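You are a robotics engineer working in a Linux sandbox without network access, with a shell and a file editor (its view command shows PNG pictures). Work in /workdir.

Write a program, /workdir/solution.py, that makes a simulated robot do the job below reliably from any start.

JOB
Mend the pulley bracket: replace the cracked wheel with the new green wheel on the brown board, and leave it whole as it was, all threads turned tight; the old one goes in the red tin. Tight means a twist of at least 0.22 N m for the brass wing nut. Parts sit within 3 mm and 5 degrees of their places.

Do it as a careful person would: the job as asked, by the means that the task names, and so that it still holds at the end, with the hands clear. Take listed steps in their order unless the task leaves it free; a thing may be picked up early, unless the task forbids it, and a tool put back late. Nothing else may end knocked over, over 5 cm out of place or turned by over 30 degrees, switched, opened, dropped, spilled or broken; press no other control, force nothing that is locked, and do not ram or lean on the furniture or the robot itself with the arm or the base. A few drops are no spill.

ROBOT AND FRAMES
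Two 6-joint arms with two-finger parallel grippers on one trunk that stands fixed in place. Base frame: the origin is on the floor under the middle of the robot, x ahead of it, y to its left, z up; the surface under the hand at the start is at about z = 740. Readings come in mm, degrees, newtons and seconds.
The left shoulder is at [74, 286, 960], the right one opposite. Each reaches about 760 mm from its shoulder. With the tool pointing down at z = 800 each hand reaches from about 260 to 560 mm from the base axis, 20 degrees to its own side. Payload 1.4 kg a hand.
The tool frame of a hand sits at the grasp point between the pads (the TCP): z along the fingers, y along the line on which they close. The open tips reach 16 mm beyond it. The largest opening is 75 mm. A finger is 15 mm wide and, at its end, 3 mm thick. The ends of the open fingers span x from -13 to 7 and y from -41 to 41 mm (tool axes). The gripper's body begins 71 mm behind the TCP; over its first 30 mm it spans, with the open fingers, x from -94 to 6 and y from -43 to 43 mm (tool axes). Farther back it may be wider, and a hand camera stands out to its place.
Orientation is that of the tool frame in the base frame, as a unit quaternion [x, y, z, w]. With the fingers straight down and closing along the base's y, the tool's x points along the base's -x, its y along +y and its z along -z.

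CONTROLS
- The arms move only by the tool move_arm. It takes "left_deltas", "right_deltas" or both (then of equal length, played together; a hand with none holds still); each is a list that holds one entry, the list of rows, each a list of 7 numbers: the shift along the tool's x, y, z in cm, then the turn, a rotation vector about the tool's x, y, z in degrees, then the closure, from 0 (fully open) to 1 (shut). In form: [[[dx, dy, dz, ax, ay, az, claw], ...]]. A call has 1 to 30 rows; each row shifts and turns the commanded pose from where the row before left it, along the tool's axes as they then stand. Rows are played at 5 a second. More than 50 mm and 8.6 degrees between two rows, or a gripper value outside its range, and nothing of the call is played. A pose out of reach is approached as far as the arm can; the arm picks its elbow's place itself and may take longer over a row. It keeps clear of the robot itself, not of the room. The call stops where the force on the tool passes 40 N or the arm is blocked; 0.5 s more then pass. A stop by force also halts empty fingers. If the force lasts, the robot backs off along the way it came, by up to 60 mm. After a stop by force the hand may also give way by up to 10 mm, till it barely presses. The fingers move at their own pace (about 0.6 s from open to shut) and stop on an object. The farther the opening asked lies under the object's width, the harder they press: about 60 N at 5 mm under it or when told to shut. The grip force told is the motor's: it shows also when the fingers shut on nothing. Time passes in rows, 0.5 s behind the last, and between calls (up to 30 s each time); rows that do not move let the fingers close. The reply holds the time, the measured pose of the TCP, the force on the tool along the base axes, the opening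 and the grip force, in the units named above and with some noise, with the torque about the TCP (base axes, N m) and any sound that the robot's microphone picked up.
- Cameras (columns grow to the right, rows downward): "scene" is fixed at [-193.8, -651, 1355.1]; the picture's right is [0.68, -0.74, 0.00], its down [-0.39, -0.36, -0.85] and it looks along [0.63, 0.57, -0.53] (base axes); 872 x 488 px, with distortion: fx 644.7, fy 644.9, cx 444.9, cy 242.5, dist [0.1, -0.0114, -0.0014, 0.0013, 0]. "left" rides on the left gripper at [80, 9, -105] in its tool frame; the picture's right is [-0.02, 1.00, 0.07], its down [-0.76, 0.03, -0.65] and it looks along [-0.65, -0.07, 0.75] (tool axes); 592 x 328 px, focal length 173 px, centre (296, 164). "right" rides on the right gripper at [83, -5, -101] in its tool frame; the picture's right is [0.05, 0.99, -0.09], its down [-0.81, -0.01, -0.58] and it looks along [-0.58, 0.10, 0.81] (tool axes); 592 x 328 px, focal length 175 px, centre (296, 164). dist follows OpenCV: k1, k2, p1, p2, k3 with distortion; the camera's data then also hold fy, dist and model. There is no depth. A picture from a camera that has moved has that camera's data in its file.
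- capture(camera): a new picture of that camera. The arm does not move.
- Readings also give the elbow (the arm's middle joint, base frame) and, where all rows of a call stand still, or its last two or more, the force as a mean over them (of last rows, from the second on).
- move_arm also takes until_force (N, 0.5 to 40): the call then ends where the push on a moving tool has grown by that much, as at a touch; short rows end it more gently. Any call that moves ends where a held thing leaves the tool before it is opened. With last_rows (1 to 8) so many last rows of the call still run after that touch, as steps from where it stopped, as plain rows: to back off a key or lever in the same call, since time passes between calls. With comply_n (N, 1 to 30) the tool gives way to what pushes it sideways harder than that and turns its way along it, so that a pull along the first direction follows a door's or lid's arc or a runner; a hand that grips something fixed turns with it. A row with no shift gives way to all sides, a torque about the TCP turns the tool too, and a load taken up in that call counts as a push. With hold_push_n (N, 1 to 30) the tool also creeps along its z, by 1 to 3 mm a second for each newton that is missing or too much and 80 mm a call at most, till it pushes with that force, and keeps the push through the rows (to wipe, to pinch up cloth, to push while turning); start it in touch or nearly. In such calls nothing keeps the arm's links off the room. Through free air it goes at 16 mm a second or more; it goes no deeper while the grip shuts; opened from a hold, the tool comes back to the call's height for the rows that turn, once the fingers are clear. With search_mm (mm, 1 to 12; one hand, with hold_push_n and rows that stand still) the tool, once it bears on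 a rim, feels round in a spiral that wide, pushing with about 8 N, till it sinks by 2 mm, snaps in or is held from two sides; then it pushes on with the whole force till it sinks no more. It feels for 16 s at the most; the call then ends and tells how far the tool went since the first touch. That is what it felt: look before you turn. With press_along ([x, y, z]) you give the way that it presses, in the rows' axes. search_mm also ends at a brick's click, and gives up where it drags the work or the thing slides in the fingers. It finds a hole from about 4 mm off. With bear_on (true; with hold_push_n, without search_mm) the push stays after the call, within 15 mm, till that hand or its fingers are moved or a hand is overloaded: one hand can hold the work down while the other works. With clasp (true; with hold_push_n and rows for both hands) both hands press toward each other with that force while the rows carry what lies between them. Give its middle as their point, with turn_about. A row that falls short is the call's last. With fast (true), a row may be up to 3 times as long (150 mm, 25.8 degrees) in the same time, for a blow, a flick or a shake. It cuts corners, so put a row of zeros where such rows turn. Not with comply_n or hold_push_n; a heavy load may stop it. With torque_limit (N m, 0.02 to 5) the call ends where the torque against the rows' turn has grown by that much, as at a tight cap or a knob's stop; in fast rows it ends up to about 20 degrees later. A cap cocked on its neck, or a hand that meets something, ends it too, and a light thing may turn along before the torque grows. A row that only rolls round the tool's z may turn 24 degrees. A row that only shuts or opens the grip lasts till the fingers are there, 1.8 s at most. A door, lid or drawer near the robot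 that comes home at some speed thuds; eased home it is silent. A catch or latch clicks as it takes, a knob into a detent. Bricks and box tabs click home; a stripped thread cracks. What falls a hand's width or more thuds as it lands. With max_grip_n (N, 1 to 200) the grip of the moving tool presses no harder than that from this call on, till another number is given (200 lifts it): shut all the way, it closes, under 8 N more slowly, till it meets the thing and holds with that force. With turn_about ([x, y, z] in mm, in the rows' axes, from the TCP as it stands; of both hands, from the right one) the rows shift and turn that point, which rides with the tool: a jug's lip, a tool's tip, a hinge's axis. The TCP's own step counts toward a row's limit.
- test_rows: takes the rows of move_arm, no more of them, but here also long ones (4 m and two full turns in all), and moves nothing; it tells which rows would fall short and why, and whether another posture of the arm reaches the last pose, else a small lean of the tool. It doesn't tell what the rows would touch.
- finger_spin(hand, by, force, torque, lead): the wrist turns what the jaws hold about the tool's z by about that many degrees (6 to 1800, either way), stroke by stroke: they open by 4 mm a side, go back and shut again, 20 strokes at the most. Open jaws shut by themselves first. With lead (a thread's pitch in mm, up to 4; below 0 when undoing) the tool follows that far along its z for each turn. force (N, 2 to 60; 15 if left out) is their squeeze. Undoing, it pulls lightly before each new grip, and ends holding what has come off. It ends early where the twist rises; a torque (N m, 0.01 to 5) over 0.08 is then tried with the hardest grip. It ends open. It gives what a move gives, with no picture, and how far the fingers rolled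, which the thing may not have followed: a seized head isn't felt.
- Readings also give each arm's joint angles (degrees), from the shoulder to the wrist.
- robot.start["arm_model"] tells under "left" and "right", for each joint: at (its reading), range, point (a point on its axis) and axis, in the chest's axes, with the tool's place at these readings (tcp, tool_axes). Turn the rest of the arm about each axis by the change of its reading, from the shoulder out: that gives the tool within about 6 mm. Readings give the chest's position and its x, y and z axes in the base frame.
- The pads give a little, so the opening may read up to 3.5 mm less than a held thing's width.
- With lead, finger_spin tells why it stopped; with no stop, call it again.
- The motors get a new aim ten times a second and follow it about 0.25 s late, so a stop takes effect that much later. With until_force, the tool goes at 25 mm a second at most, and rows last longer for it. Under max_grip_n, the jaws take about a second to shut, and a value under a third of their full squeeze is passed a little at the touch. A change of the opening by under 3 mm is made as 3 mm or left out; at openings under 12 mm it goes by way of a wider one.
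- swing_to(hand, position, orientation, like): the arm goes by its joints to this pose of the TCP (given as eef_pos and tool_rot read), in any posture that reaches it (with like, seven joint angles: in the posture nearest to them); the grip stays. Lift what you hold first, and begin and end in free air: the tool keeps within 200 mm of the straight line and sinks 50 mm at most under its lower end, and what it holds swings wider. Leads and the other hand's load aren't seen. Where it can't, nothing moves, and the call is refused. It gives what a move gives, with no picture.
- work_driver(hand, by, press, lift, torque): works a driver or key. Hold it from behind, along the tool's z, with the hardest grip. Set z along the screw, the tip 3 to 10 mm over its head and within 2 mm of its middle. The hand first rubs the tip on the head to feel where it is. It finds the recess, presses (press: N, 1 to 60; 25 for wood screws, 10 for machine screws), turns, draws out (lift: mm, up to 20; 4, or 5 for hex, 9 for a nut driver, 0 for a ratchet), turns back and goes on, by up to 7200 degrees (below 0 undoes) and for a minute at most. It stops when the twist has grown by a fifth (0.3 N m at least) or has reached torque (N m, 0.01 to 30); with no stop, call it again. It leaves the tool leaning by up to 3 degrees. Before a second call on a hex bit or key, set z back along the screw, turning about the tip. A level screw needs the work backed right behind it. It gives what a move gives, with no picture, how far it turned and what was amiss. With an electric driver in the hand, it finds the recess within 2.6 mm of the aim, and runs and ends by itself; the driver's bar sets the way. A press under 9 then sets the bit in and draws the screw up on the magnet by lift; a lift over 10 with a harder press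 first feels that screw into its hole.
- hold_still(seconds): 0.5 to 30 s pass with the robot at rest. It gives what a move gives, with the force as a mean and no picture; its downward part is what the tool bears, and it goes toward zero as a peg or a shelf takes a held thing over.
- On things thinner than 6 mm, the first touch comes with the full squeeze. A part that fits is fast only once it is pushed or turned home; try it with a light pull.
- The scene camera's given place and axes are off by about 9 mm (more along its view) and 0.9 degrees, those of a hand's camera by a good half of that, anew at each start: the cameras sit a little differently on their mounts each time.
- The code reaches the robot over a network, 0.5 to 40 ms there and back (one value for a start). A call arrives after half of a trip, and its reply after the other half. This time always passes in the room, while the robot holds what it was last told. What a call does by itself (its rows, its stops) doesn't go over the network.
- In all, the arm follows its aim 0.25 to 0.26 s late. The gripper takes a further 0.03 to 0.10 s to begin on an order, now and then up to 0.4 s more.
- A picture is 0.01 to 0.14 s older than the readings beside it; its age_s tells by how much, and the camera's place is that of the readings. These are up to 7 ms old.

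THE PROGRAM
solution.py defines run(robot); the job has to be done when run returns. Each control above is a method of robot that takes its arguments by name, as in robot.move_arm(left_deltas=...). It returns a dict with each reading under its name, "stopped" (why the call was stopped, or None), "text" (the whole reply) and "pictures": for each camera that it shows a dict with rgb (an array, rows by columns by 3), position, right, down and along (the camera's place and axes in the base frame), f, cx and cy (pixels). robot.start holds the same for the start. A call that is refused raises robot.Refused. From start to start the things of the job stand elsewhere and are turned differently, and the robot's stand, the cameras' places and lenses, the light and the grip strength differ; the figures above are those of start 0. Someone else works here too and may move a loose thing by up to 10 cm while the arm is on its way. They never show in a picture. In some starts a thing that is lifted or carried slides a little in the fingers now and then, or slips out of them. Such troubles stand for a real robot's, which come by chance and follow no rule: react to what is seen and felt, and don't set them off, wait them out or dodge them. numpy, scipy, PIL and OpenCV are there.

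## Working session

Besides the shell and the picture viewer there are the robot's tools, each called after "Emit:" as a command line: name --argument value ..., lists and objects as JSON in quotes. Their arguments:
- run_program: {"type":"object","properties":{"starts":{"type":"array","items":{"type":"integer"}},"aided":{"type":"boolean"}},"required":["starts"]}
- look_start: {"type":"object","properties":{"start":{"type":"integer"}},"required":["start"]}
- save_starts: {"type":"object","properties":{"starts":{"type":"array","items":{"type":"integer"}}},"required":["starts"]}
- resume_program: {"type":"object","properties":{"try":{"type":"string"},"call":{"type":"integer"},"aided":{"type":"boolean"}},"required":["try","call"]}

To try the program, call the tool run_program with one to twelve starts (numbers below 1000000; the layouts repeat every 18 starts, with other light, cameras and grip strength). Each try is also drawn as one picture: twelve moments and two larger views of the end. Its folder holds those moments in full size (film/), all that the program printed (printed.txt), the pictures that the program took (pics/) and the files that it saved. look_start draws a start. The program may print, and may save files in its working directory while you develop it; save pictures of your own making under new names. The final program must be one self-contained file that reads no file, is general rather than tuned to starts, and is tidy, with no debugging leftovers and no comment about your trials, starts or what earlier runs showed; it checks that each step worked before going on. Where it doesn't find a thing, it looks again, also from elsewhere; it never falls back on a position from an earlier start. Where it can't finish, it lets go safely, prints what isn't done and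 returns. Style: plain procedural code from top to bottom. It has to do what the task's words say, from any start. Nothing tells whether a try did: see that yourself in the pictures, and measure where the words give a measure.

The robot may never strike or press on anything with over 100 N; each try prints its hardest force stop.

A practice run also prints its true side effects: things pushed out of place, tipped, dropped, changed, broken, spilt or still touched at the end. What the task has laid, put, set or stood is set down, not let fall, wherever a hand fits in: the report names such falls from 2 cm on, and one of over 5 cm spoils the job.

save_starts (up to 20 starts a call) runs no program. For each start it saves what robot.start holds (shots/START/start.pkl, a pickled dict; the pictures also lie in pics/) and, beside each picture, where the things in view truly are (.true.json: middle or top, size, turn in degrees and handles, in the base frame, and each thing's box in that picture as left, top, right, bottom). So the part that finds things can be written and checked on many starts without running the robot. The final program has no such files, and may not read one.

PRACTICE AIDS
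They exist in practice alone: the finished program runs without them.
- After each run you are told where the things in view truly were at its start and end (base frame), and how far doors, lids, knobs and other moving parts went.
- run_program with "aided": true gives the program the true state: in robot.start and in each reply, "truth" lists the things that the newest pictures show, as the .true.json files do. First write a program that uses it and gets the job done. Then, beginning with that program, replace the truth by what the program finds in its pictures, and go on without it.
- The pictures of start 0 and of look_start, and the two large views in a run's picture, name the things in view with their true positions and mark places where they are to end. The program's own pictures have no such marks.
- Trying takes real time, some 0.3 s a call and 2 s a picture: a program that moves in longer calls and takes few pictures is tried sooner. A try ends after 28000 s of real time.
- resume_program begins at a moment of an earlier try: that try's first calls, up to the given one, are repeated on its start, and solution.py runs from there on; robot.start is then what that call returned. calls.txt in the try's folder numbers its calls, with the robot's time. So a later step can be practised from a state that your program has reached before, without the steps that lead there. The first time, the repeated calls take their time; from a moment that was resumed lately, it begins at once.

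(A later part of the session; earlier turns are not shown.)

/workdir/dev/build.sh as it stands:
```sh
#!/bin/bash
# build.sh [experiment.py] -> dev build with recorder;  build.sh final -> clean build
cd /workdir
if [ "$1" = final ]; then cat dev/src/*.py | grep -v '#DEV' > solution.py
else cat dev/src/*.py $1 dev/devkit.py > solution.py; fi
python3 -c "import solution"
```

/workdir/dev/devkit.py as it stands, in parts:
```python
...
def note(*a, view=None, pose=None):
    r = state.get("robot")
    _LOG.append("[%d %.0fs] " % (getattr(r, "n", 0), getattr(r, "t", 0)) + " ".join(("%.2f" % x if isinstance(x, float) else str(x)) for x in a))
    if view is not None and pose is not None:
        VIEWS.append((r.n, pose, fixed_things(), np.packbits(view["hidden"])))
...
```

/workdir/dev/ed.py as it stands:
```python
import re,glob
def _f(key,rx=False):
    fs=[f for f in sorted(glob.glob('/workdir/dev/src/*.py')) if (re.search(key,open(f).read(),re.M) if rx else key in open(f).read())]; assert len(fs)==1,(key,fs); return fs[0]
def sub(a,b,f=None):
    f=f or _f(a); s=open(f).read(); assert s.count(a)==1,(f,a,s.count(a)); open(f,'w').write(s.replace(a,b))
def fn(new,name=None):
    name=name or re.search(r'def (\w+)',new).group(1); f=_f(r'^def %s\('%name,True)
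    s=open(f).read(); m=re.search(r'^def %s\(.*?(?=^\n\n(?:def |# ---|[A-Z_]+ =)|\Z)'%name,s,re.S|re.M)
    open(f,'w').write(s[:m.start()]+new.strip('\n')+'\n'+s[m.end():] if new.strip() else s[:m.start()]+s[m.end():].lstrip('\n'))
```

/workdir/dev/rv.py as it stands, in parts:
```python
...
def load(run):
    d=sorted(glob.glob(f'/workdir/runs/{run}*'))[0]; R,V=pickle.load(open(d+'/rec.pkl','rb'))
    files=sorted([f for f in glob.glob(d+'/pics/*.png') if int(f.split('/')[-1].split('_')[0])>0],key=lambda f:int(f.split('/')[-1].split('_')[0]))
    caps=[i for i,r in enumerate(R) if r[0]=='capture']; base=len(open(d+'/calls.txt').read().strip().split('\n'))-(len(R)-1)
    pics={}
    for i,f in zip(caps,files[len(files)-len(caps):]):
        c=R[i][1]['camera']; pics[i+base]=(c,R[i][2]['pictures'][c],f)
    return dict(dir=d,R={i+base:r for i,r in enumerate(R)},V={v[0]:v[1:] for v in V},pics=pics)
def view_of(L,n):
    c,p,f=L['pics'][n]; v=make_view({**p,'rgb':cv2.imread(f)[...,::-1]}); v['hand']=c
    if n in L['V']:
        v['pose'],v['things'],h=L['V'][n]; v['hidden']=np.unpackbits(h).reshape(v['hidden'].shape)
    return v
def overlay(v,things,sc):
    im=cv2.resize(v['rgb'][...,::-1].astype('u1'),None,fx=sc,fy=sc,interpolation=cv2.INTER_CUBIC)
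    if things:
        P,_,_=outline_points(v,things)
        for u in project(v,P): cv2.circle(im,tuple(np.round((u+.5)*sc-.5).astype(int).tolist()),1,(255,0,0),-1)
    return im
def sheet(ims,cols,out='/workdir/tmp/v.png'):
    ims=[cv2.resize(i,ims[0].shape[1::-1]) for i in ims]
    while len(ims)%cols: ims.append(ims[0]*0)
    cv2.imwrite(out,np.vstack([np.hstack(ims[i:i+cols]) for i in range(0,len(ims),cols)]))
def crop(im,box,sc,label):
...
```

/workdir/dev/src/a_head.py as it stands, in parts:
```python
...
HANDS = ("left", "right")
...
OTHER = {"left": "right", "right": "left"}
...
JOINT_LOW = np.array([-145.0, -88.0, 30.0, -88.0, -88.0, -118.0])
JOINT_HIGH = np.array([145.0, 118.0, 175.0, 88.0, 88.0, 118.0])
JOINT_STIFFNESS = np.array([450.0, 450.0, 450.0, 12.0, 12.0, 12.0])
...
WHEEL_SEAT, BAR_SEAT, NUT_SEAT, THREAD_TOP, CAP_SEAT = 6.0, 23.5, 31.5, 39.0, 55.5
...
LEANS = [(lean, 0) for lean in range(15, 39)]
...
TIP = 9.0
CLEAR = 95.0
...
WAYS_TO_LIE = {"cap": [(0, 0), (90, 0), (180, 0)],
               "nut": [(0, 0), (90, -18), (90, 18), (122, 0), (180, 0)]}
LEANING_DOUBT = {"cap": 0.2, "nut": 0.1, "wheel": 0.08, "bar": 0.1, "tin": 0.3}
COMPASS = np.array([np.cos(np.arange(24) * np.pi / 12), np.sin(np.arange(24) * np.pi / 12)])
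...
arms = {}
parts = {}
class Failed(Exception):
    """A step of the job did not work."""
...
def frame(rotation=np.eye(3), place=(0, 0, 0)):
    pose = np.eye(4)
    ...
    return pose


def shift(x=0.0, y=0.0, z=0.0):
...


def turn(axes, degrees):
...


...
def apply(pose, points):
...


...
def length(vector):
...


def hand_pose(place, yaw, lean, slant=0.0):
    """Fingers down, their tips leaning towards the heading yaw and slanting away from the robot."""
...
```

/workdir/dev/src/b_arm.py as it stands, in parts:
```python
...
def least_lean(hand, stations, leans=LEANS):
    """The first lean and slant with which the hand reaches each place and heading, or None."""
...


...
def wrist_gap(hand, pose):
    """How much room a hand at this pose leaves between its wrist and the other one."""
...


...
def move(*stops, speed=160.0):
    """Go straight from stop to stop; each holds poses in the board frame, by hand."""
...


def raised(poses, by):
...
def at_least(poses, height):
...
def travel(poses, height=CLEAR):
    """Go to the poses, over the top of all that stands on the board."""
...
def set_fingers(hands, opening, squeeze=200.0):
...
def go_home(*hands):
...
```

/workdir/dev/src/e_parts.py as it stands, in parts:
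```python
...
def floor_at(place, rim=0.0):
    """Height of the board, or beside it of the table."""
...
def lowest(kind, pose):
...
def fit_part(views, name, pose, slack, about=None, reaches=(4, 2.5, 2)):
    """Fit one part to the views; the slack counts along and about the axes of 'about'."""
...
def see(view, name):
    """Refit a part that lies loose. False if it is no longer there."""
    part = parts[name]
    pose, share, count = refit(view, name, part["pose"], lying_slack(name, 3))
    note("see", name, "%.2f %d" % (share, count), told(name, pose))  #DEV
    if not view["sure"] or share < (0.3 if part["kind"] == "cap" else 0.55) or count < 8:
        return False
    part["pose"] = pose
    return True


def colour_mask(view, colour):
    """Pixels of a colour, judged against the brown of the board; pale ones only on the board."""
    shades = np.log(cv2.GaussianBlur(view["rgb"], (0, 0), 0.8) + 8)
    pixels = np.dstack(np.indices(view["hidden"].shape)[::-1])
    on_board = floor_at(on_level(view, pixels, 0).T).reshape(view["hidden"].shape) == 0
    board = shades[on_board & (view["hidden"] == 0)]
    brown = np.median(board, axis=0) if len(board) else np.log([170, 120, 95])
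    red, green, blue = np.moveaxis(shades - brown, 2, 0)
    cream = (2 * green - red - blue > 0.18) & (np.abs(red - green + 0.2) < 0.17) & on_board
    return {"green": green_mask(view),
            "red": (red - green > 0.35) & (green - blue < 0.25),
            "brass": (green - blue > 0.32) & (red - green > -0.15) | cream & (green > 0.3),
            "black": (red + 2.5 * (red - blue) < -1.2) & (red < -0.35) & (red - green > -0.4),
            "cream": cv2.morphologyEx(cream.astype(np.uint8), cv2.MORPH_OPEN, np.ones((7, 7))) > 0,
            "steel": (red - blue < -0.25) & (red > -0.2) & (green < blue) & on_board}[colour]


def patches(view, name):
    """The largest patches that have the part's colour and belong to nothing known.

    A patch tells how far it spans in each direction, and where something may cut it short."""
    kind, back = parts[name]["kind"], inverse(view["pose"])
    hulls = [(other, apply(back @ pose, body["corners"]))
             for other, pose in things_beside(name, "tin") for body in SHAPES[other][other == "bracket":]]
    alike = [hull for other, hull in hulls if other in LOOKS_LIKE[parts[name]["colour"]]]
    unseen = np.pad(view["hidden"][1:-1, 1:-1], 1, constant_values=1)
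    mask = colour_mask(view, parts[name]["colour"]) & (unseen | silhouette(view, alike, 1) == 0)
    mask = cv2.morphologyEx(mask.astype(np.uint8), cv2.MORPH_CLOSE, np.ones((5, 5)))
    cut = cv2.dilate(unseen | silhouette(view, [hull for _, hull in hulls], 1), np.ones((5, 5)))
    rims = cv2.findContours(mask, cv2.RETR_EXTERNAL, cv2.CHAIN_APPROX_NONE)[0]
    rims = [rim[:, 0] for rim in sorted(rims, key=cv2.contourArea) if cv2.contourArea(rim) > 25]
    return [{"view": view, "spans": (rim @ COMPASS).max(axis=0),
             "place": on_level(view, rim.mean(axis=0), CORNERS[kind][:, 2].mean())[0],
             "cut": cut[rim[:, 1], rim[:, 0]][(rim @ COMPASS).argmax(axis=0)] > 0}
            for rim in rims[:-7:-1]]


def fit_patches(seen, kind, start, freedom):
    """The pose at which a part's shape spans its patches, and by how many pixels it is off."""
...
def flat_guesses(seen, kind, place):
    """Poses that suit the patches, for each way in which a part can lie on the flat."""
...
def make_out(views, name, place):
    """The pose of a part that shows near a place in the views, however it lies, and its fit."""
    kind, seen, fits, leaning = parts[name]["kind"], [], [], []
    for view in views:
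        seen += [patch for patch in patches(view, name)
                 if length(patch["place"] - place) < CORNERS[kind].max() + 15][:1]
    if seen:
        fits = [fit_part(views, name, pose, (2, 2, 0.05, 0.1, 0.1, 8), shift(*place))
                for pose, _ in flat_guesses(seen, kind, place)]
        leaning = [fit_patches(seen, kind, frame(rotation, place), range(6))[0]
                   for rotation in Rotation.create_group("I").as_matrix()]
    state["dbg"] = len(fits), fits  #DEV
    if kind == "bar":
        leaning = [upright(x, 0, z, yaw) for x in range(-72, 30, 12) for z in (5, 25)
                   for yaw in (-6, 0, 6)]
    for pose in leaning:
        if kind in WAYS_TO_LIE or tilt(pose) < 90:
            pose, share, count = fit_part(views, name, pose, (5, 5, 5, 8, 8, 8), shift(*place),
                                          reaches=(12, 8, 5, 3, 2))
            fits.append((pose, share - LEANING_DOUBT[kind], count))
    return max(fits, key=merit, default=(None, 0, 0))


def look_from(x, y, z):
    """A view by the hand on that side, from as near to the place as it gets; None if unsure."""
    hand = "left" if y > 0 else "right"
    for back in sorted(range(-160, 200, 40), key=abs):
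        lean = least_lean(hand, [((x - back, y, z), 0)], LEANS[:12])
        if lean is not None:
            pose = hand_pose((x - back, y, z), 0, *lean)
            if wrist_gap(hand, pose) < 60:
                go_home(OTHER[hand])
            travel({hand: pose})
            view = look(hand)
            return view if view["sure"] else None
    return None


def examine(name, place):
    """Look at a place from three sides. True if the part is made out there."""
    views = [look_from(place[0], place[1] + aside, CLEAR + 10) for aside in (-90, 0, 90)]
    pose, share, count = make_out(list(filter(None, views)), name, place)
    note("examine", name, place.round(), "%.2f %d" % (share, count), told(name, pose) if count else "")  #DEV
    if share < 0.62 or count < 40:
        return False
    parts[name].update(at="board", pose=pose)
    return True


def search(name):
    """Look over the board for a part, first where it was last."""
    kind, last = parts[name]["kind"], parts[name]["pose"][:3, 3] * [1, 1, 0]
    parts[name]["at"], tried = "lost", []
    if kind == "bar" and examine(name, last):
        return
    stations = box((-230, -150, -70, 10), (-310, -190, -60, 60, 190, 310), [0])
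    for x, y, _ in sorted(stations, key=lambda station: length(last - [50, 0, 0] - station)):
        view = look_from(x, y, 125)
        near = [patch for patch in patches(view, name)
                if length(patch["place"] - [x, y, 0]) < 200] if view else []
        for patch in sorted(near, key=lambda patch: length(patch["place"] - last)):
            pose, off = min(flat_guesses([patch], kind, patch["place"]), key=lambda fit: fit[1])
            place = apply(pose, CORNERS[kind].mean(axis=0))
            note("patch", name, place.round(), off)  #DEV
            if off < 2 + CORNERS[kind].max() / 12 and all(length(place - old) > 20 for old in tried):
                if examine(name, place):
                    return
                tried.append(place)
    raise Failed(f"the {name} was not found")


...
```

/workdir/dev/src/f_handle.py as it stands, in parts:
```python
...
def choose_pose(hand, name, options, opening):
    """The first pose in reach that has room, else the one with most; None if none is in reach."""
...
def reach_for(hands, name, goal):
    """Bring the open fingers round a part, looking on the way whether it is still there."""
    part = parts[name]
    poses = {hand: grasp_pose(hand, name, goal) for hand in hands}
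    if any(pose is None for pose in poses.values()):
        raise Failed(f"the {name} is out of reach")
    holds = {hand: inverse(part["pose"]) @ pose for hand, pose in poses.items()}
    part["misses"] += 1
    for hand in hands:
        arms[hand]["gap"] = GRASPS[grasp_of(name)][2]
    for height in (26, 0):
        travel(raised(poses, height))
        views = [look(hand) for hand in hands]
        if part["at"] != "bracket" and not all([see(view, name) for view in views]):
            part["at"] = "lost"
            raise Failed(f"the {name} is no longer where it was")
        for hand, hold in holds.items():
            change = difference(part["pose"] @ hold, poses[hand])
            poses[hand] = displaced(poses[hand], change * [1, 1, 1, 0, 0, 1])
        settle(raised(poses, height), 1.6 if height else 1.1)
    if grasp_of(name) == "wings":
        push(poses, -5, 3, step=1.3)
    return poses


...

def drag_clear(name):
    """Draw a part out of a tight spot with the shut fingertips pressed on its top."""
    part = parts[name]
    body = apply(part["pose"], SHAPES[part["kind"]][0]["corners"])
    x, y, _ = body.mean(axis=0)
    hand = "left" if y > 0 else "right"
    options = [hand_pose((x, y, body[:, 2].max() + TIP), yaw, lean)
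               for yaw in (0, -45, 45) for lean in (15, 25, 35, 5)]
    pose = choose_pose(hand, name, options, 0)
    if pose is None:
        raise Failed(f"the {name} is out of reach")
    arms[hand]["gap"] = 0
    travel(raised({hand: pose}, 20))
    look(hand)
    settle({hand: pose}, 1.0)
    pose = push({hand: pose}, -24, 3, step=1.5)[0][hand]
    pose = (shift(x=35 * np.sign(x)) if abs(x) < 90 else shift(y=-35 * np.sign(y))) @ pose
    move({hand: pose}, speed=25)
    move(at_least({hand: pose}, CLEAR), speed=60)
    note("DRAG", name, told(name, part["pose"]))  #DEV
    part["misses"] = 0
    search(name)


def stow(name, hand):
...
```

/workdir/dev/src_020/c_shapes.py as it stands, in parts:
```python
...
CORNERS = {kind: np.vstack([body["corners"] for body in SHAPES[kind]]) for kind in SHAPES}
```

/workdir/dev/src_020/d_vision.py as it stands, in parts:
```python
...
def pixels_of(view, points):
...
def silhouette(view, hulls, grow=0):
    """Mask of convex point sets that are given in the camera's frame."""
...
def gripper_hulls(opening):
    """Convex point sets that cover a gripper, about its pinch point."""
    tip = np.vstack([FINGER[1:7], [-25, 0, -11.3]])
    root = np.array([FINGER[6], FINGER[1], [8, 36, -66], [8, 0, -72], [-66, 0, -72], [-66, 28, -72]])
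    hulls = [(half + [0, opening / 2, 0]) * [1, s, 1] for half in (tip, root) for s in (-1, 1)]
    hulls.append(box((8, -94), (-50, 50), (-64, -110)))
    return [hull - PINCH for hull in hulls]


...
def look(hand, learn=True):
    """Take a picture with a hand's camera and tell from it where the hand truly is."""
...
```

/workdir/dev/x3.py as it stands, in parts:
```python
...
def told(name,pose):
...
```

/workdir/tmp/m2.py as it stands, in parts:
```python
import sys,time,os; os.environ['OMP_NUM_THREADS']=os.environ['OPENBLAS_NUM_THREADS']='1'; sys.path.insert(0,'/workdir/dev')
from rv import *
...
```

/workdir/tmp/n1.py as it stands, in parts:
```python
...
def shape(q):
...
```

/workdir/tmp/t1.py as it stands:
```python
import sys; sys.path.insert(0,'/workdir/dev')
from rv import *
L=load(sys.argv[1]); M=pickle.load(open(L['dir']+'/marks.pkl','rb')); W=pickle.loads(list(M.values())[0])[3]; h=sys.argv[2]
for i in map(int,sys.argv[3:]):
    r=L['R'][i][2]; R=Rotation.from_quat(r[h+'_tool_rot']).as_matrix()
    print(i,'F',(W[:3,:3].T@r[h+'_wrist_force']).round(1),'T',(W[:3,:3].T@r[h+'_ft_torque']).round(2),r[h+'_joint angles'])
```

View /workdir/tmp/v.png

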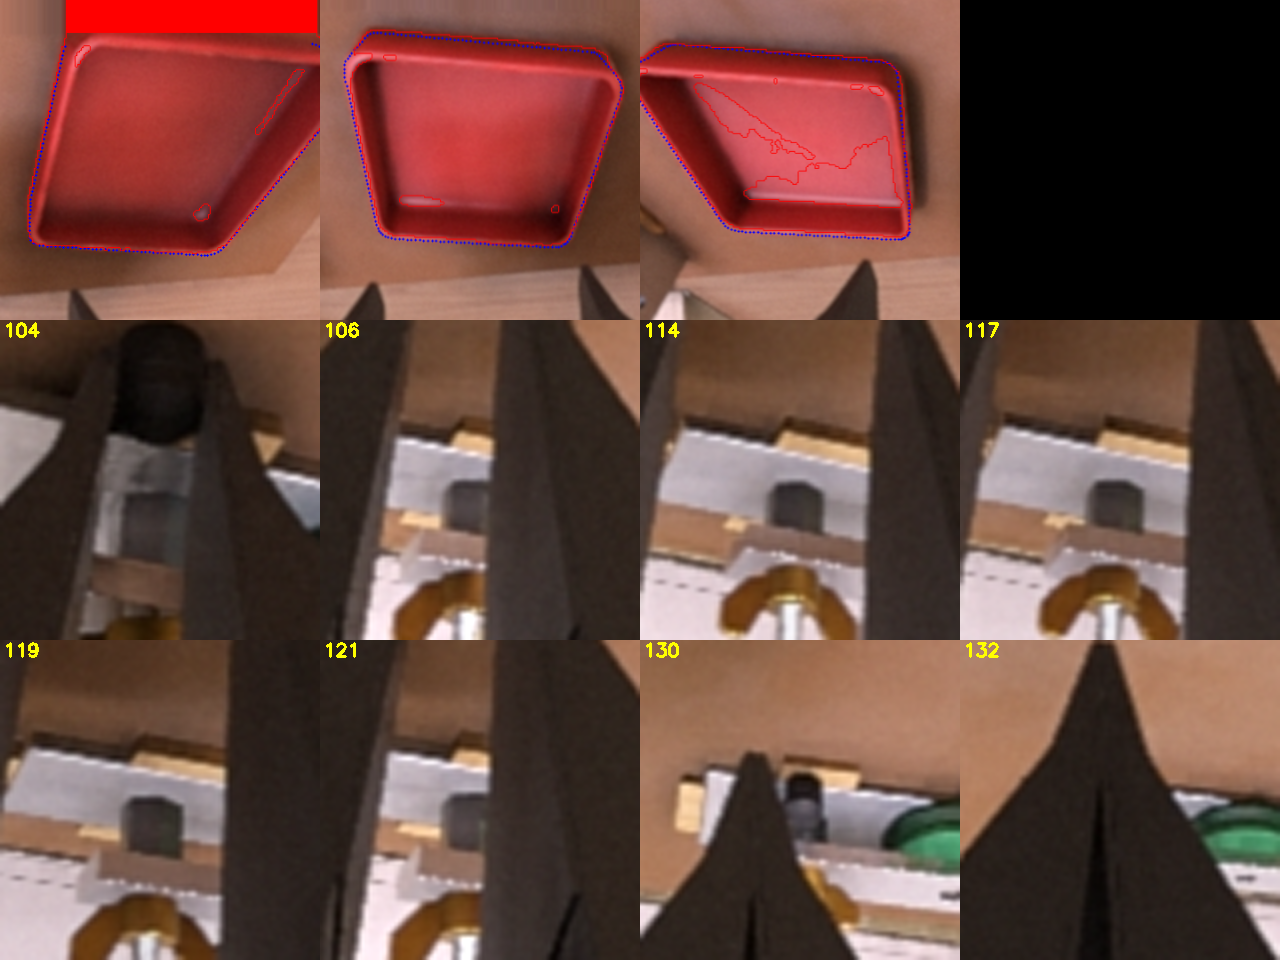

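```bash
cd /workdir; cat > tmp/c2.py <<'E'
import sys; sys.path.insert(0,'/workdir/dev')
from rv import *
ims=[]
def add(L,n,p,h=55):
    v=view_of(L,n); u=pixels_of(v,np.array(p,float)); sc=130/h
    im=overlay(v,None,sc); m=cv2.resize(colour_mask(v,'black').astype('u1'),im.shape[1::-1],interpolation=0)
    cv2.drawContours(im,cv2.findContours(m,1,1)[0],-1,(0,0,255),1)
    ims.append(crop(cv2.getRectSubPix(im,(260,200),tuple(u*sc)),None,1,L['dir'][-2:]+' %d'%n))
for s in (46,40,41,42,43,44,45,47):
    L=load('021_start%d'%s); ns=[n for n in L['V'] if n>(126 if s==46 else 0) and n<(185 if s==46 else 9999)]
    ns.sort(key=lambda n:length(L['V'][n][0][:3,3]-[-170,-150,200]))
    for n in ns[:6 if s==46 else 1]: add(L,n,[-22,-150,14])
L=load('021_start45'); add(L,93,[-69,-181,8],35); add(L,95,[-69,-181,8],35)
sheet(ims,5)
E
python3 tmp/c2.py; dev/lr 021_start44 130 320 'DROP|TROUBLE|>>|STOWED' | head -12; python3 dev/tr.py 021_start45 123 131 cap-;  python3 dev/tr.py 021_start40 128 135 cap-; python3 tmp/t1.py 021_start42 left 266; grep -a DROP runs/021_start47/log.txt | cut -c1-120
```

```text
166 DROP rcap 0.61 [([-69.2, -181.1, 8. , -176.6, 0. ]), ([0. , 155.2, 64. , 0.4, 0. ])]
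198 STOWED rcap [-120.3 -193.9 -0. ] y156 t0 err [0.6 -0.2 0.5] -0 T0
209 DROP rcap 0.67 [([-81.1, -178.5, 8. , -177.6, 0. ]), ([0. , 155.2, 64. , 0.4, 0. ])]
241 STOWED rcap [-119.5 -195.9 -0. ] y53 t0 err [0.5 -0.1 0.5] 0 T0
252 DROP rcap 0.27 [([-167.3, -268.7, -1. , 154.4, 88. ]), ([0. , 155.2, 64. , 0.4, 0. ])]
266 >> rhand out of reach, approached as far as the arm can: row 7 (row 7: the arm would meet the robot's body; short by 31.0 mm a
266 !!TROUBLE a move was cut short
270 >> rhand out of reach, approached as far as the arm can: row 7 (row 7: the arm would meet the robot's body; short by 29.0 mm a
270 !!TROUBLE a move was cut short
290 >> rhand out of reach, approached as far as the arm can: row 7 (row 7: the arm would meet the robot's body; short by 30.0 mm a
290 !!TROUBLE a move was cut short
294 >> rhand out of reach, approached as far as the arm can: row 7 (row 7: the arm would meet the robot's body; short by 30.0 mm a
123 r8 [-72 -183 55] F[1 0 1] T0.02 op1 | [-70 -181 8] y29 t0
125 r5 [-71 -181 33] F[0 0 1] T0.01 op1 | [-70 -181 8] y29 t0
126 r1 [-71 -182 34] F[1 0 1] T0.04 op1 | [-70 -181 8] y29 t0
127 r1 [-73 -182 32] F[1 1 1] T0.02 op1 | [-70 -181 8] y29 t0
128 r1 [-73 -182 32] F[-1 -1 3] T0.00 op1 | [-70 -181 8] y29 t0
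129 r1 [-73 -182 32] F[-2 -1 7] T0.00 op1 | [-70 -181 8] y29 t0
130 r9 [-107 -184 28] F[1 1 -1] T0.05 op1 | [-67 -181 8] y35 t0
131 r8 [-107 -183 101] F[0 0 -2] T0.01 op1 | [-67 -181 8] y35 t0
128 r7 [-79 -187 53] F[0 -1 1] T0.02 op0 | [-76 -189 7] y-170 t88
130 r4 [-76 -187 35] F[1 0 0] T-0.01 op0 | [-76 -189 7] y-170 t88
131 r1 [-76 -187 34] F[-2 0 0] T-0.02 op0 | [-76 -189 7] y-170 t88
132 r1 [-76 -186 33] F[-1 0 1] T0.02 op0 | [-76 -189 7] y-170 t88
133 r1 [-76 -187 32] F[1 0 3] T0.01 op0 | [-76 -189 7] y-170 t88
134 r9 [-112 -186 30] F[1 0 -1] T0.00 op0 | [-78 -190 7] y-169 t88
135 r8 [-111 -185 104] F[0 0 -2] T-0.02 op0 | [-78 -190 7] y-169 t88
266 F [-0.6 -0.6  1.8] T [0.05 0.07 0.  ] [6.6, -12.3, 0.0, 158.9, 5.6, 103.1, 19.1]
[99 109s] DROP right cap 0.87 [array([-165.8, -123.2, -740. ,  -27.5,   88. ]), array([  0. , 155.2,  65. ,  -0.5,   0. 
```

View /workdir/tmp/v.png

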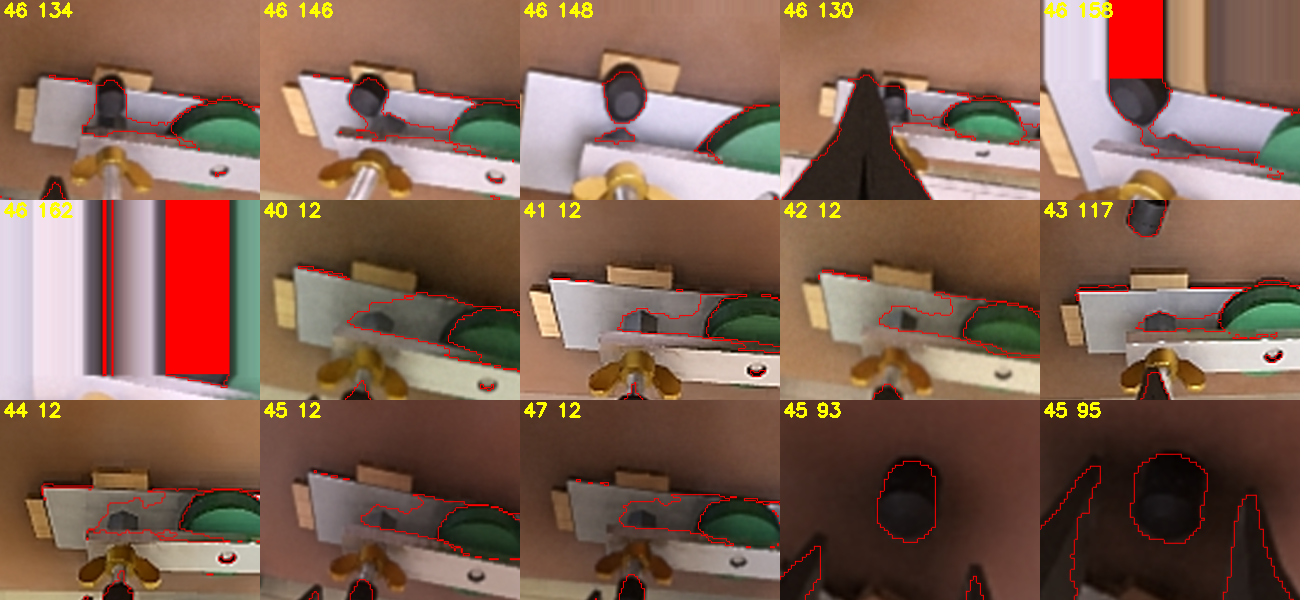

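```bash
cd /workdir; python3 tmp/t1.py 021_start44 right 266; cat > tmp/e1.py <<'E'
import sys; sys.path.insert(0,'/workdir/dev')
from ed import *
sub("JOINT_HIGH = np.array([145.0, 118.0, 175.0,","JOINT_HIGH = np.array([145.0, 118.0, 155.0,")
sub("[-66, 0, -72], [-66, 28, -72]])","[-94, 0, -64], [-94, 28, -64]])")
sub('''            "cream": cv2.morph''','''            "pitch black": (red < -1.25) & (red - green > -0.4),
            "cream": cv2.morph''')
sub('''    mask = colour_mask(view, parts[name]["colour"]) & (unseen | silhouette(view, alike, 1) == 0)
    mask = cv2.morphologyEx(mask.astype(np.uint8), cv2.MORPH_CLOSE, np.ones((5, 5)))''','''    mask = colour_mask(view, parts[name]["colour"]) > silhouette(view, alike, 1)
    if kind == "cap":
        mask |= colour_mask(view, "pitch black")
    mask = cv2.morphologyEx((mask > unseen).astype(np.uint8), cv2.MORPH_CLOSE, np.ones((5, 5)))''')
sub('''LEANING_DOUBT =''','''# The share of a part's outline that must lie on edges, and what is taken off if it seems to lean.
LEAST_SHARE = {"cap": 0.6, "nut": 0.6, "wheel": 0.6, "bar": 0.6, "tin": 0.35}
LEANING_DOUBT =''')
sub('''share < (0.3 if part["kind"] == "cap" else 0.55) or count < 8:''','''share < 0.75 * LEAST_SHARE[part["kind"]] or count < 8:''')
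sub("if share < 0.62 or count < 40:",'if share < LEAST_SHARE[parts[name]["kind"]] or count < 40:')
sub('''        if part["at"] != "bracket" and not all([see(view, name) for view in views]):
''','''        seen = part["at"] == "bracket" or all([see(view, name) for view in views])
        if height and not seen and part["misses"] == 1:
''')
fn('''
def drag_clear(name):
    """Draw a part out of a tight spot, held lightly wherever the fingers fit round it."""
    corners = apply(parts[name]["pose"], CORNERS[parts[name]["kind"]])
    x, y, z = corners.mean(axis=0)
    hand, place = "left" if y > 0 else "right", (x, y, max(z, corners[:, 2].min() + TIP))
    opening = 2 * np.hypot(corners[:, 0] - x, corners[:, 1] - y).max() + 7
    options = [hand_pose(place, yaw, lean) for yaw in (0, 30, -30, 60, -60) for lean in (15, 30, 42, 0)]
    pose = choose_pose(hand, name, options, opening)
    if pose is None:
        raise Failed(f"the {name} is out of reach")
    arms[hand]["gap"] = opening
    travel(at_least({hand: pose}, CLEAR - 20))
    look(hand)
    move({hand: pose}, speed=30)
    set_fingers([hand], 0, 15)
    pose = (shift(x=45 * np.sign(x)) if abs(x) < 90 else shift(y=-35 * np.sign(y))) @ pose
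    move(raised({hand: pose}, 5), {hand: pose}, speed=30)
    set_fingers([hand], opening)
    move(at_least({hand: pose}, CLEAR), speed=60)
    note("DRAG", name, told(name, parts[name]["pose"]))  #DEV
    parts[name]["misses"] = 0
    search(name)
''')
E
python3 tmp/e1.py; dev/build.sh dev/x3.py; cat > tmp/m3.py <<'E'
import sys,time,os; os.environ['OMP_NUM_THREADS']=os.environ['OPENBLAS_NUM_THREADS']='1'; sys.path.insert(0,'/workdir/dev')
from rv import *
L=load(sys.argv[1]); name=sys.argv[2]; a_,b_=map(int,sys.argv[3:5])
M=pickle.load(open(L['dir']+'/marks.pkl','rb')); k=max(m for m in M if m<a_); a,p,st_,W0=pickle.loads(M[k]); parts.update(p); arms.update(a); kind=parts[name]['kind']
for n in sorted(L['V']):
    if a_<=n<=b_:
        v=view_of(L,n); o=[]
        for patch in patches(v,name):
            if length(patch['place'][:2]-v['pose'][:2,3]-[107,0])<200:
                pose,off=min(flat_guesses([patch],kind,patch['place']),key=lambda f:f[1]); o.append('%s %.1f'%(apply(pose,CORNERS[kind].mean(axis=0))[:2].round().astype(int),off))
        if o: print(n,*o,end=' | ')
print()
E
python3 tmp/m3.py 021_start46 'right cap' 128 185; python3 tmp/m3.py 021_start47 'right cap' 104 160; python3 tmp/m2.py 021_start46 'right cap' -18,-158,8 134 146 148 | sed -n 4p
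```

```text
266 F [-0.2 -0.7  0.7] T [-0.01  0.04 -0.02] [42.2, -11.3, 0.0, 153.0, 14.0, 129.6, 62.9]
132 [-276  -16] 4.0 | 134 [ -23 -160] 0.5 | 142 [-276   83] 4.4 [-310   81] 3.6 | 144 [ -21 -160] 0.4 | 146 [ -22 -160] 0.4 | 148 [ 186 -206] 0.6 | 150 [  -6 -118] 1.4 [ 101 -229] 3.8 | 152 [ 183 -184] 10.1 [ 187 -140] 1.0 | 154 [ 187 -193] 32.0 [180  12] 2.9 | 156 [ -22 -160] 0.5 | 158 [ 204 -129] 1.3 [ -21 -156] 0.9 | 160 [ 184 -197] 1.8 | 162 [ 188 -188] 14.9 [198 -83] 2.5 | 168 [ 61 187] 0.2 | 171 [185 -32] 10.6 [ 32 185] 0.2 | 179 [ 30 144] 0.3 | 181 [-197  541] 73.6 | 183 [-200  540] 74.3 | 
117 [-236 -312] 85.7 [-154  -56] 3.7 | 127 [ 93 -86] 11.7 | 132 [-301 -133] 47.2 [-156   82] 13.9 | 134 [-29  96] 2.9 [ 55 185] 0.2 | 136 [ 33 188] 0.2 [210  90] 1.7 | 138 [221 123] 8.8 [ 87 120] 24.9 [191  11] 12.2 | 140 [190  25] 8.1 [173 202] 2.4 [ 19 147] 0.8 | 144 [-154  237] 14.0 | 146 [-25 278] 7.9 [ 55 143] 0.2 [-30 195] 0.4 | 148 [ 48 172] 0.1 [-32 179] 0.4 | 150 [-51 307] 23.9 [ 48 140] 0.1 [-22 194] 0.6 [ 87 218] 2.6 | 152 [-45 359] 8.1 [ 48 103] 0.1 | 154 [ -7 273] 2.2 [ 90 213] 2.9 [ 26 144] 0.3 [-24 199] 0.4 | 156 [183   0] 19.2 [ 89 159] 19.5 [170 182] 10.6 [ 23 164] 0.7 [ 31 182] 0.5 | 158 [179 199] 3.4 | 160 [105 240] 4.6 | 
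 [   0.      0.      0.      1.  ]] 0.5599311076270169 37.811189813930554
```

View /workdir/tmp/v.png

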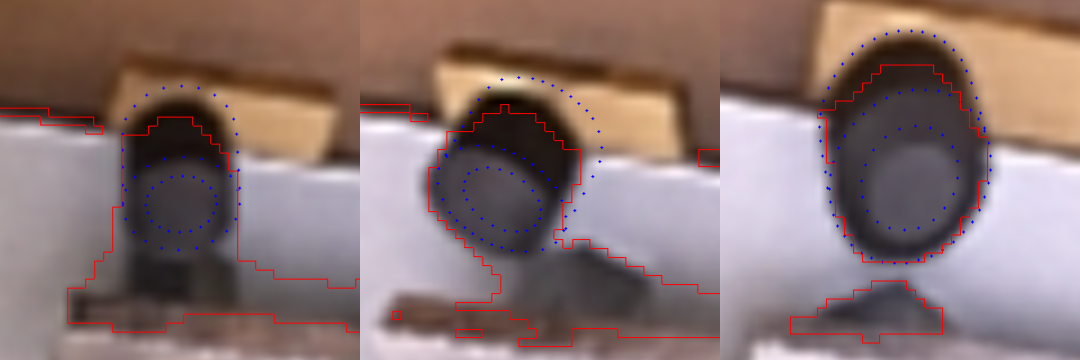

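```bash
cd /workdir; cat > tmp/e1.py <<'E'
import sys; sys.path.insert(0,'/workdir/dev')
from ed import *
sub("JOINT_HIGH = np.array([145.0, 118.0, 155.0,","JOINT_HIGH = np.array([145.0, 118.0, 152.0,")
fn('''
def flat_guesses(seen, kind, place, level):
    """Poses that suit the patches, for each way in which a part can lie on a level."""
    guesses = []
    for tipping, rolling in WAYS_TO_LIE.get(kind, [(0, 0)]):
        for yaw in range(0, 360, 40):
            pose = frame(turn("ZYZ", [yaw, tipping, rolling]), place)
            pose = shift(z=level - lowest(kind, pose)) @ pose
            guesses.append(fit_patches(seen, kind, pose, [0, 1, 5]))
    return guesses
''')
sub('''        fits = [fit_part(views, name, pose, (2, 2, 0.05, 0.1, 0.1, 8), shift(*place))
                for pose, _ in flat_guesses(seen, kind, place)]''','''        levels = [floor_at(place)] + [WHEEL_SEAT] * bool(abs(place[0]) < 35 and abs(place[1]) < 200)
        fits = [fit_part(views, name, pose, (2, 2, 0.05, 0.1, 0.1, 8), shift(*place))
                for level in levels for pose, _ in flat_guesses(seen, kind, place, level)]''')
sub('''            pose, off = min(flat_guesses([patch], kind, patch["place"]), key=lambda fit: fit[1])''','''            guesses = flat_guesses([patch], kind, patch["place"], floor_at(patch["place"]))
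            pose, off = min(guesses, key=lambda guess: guess[1])''')
fn('''
def look_from(x, y, z):
    """A view by the hand on that side, from as near to the place as it gets; None if unsure."""
    hand = "left" if y > 0 else "right"
    for ahead in sorted(range(-240, 41, 10), key=lambda ahead: abs(ahead - x)):
        lean = least_lean(hand, [((ahead, y, z), 0)], LEANS[:12])
        if lean is not None:
            pose = hand_pose((ahead, y, z), 0, *lean)
            if wrist_gap(hand, pose) < 60:
                go_home(OTHER[hand])
            travel({hand: pose})
            view = look(hand)
            return view if view["sure"] else None
    return None
''')
E
python3 tmp/e1.py; dev/build.sh dev/x3.py; python3 tmp/m2.py 021_start46 'right cap' -18,-158,8 134 146 148 | sed -n 4p; python3 - <<'E'
import sys; sys.path.insert(0,'/workdir/dev')
from rv import *
o=[]
for d in sorted(glob.glob('/workdir/runs/01[79]*')):
    R,V=pickle.load(open(d+'/rec.pkl','rb')); o.append((int(d.split('start')[1])%18,max(r[2][h+'_joint angles'][3] for r in R if r[0]=='move_arm' for h in HANDS)))
print(sorted(o))
E
dev/build.sh dev/x1.py; dev/fk 6 10 11 1; dev/build.sh dev/x3.py
```

```text
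 [   0.      0.      0.      1.  ]] 0.9899847939219479 83.19293771326825
[(0, 131.0), (0, 131.2), (1, 134.6), (1, 134.7), (2, 116.8), (4, 117.7), (5, 117.1), (6, 146.9), (6, 147.2), (7, 137.1), (7, 137.3), (9, 132.7), (9, 133.1), (11, 145.2), (11, 145.5), (12, 127.5), (12, 131.9), (13, 135.5), (13, 136.0), (14, 138.7), (15, 136.0), (16, 123.6), (16, 123.8), (17, 127.6)]
10 t 588 [420 568s] ===== push the left cap on thread [-13, -13] caps [True, True]
6 t 615 [446 596s] ===== push the left cap on thread [-13, -15] caps [True, True]
11 t 587 [420 567s] ===== push the left cap on thread [-13, -15] caps [True, True]
1 t 610 [440 591s] ===== push the left cap on thread [-16, -15] caps [True, True]
```

```bash
cd /workdir; sed -i 's/118.0, 152.0,/118.0, 154.0,/' dev/src/a_head.py; dev/build.sh dev/x3.py
```

```text
(no output)
```

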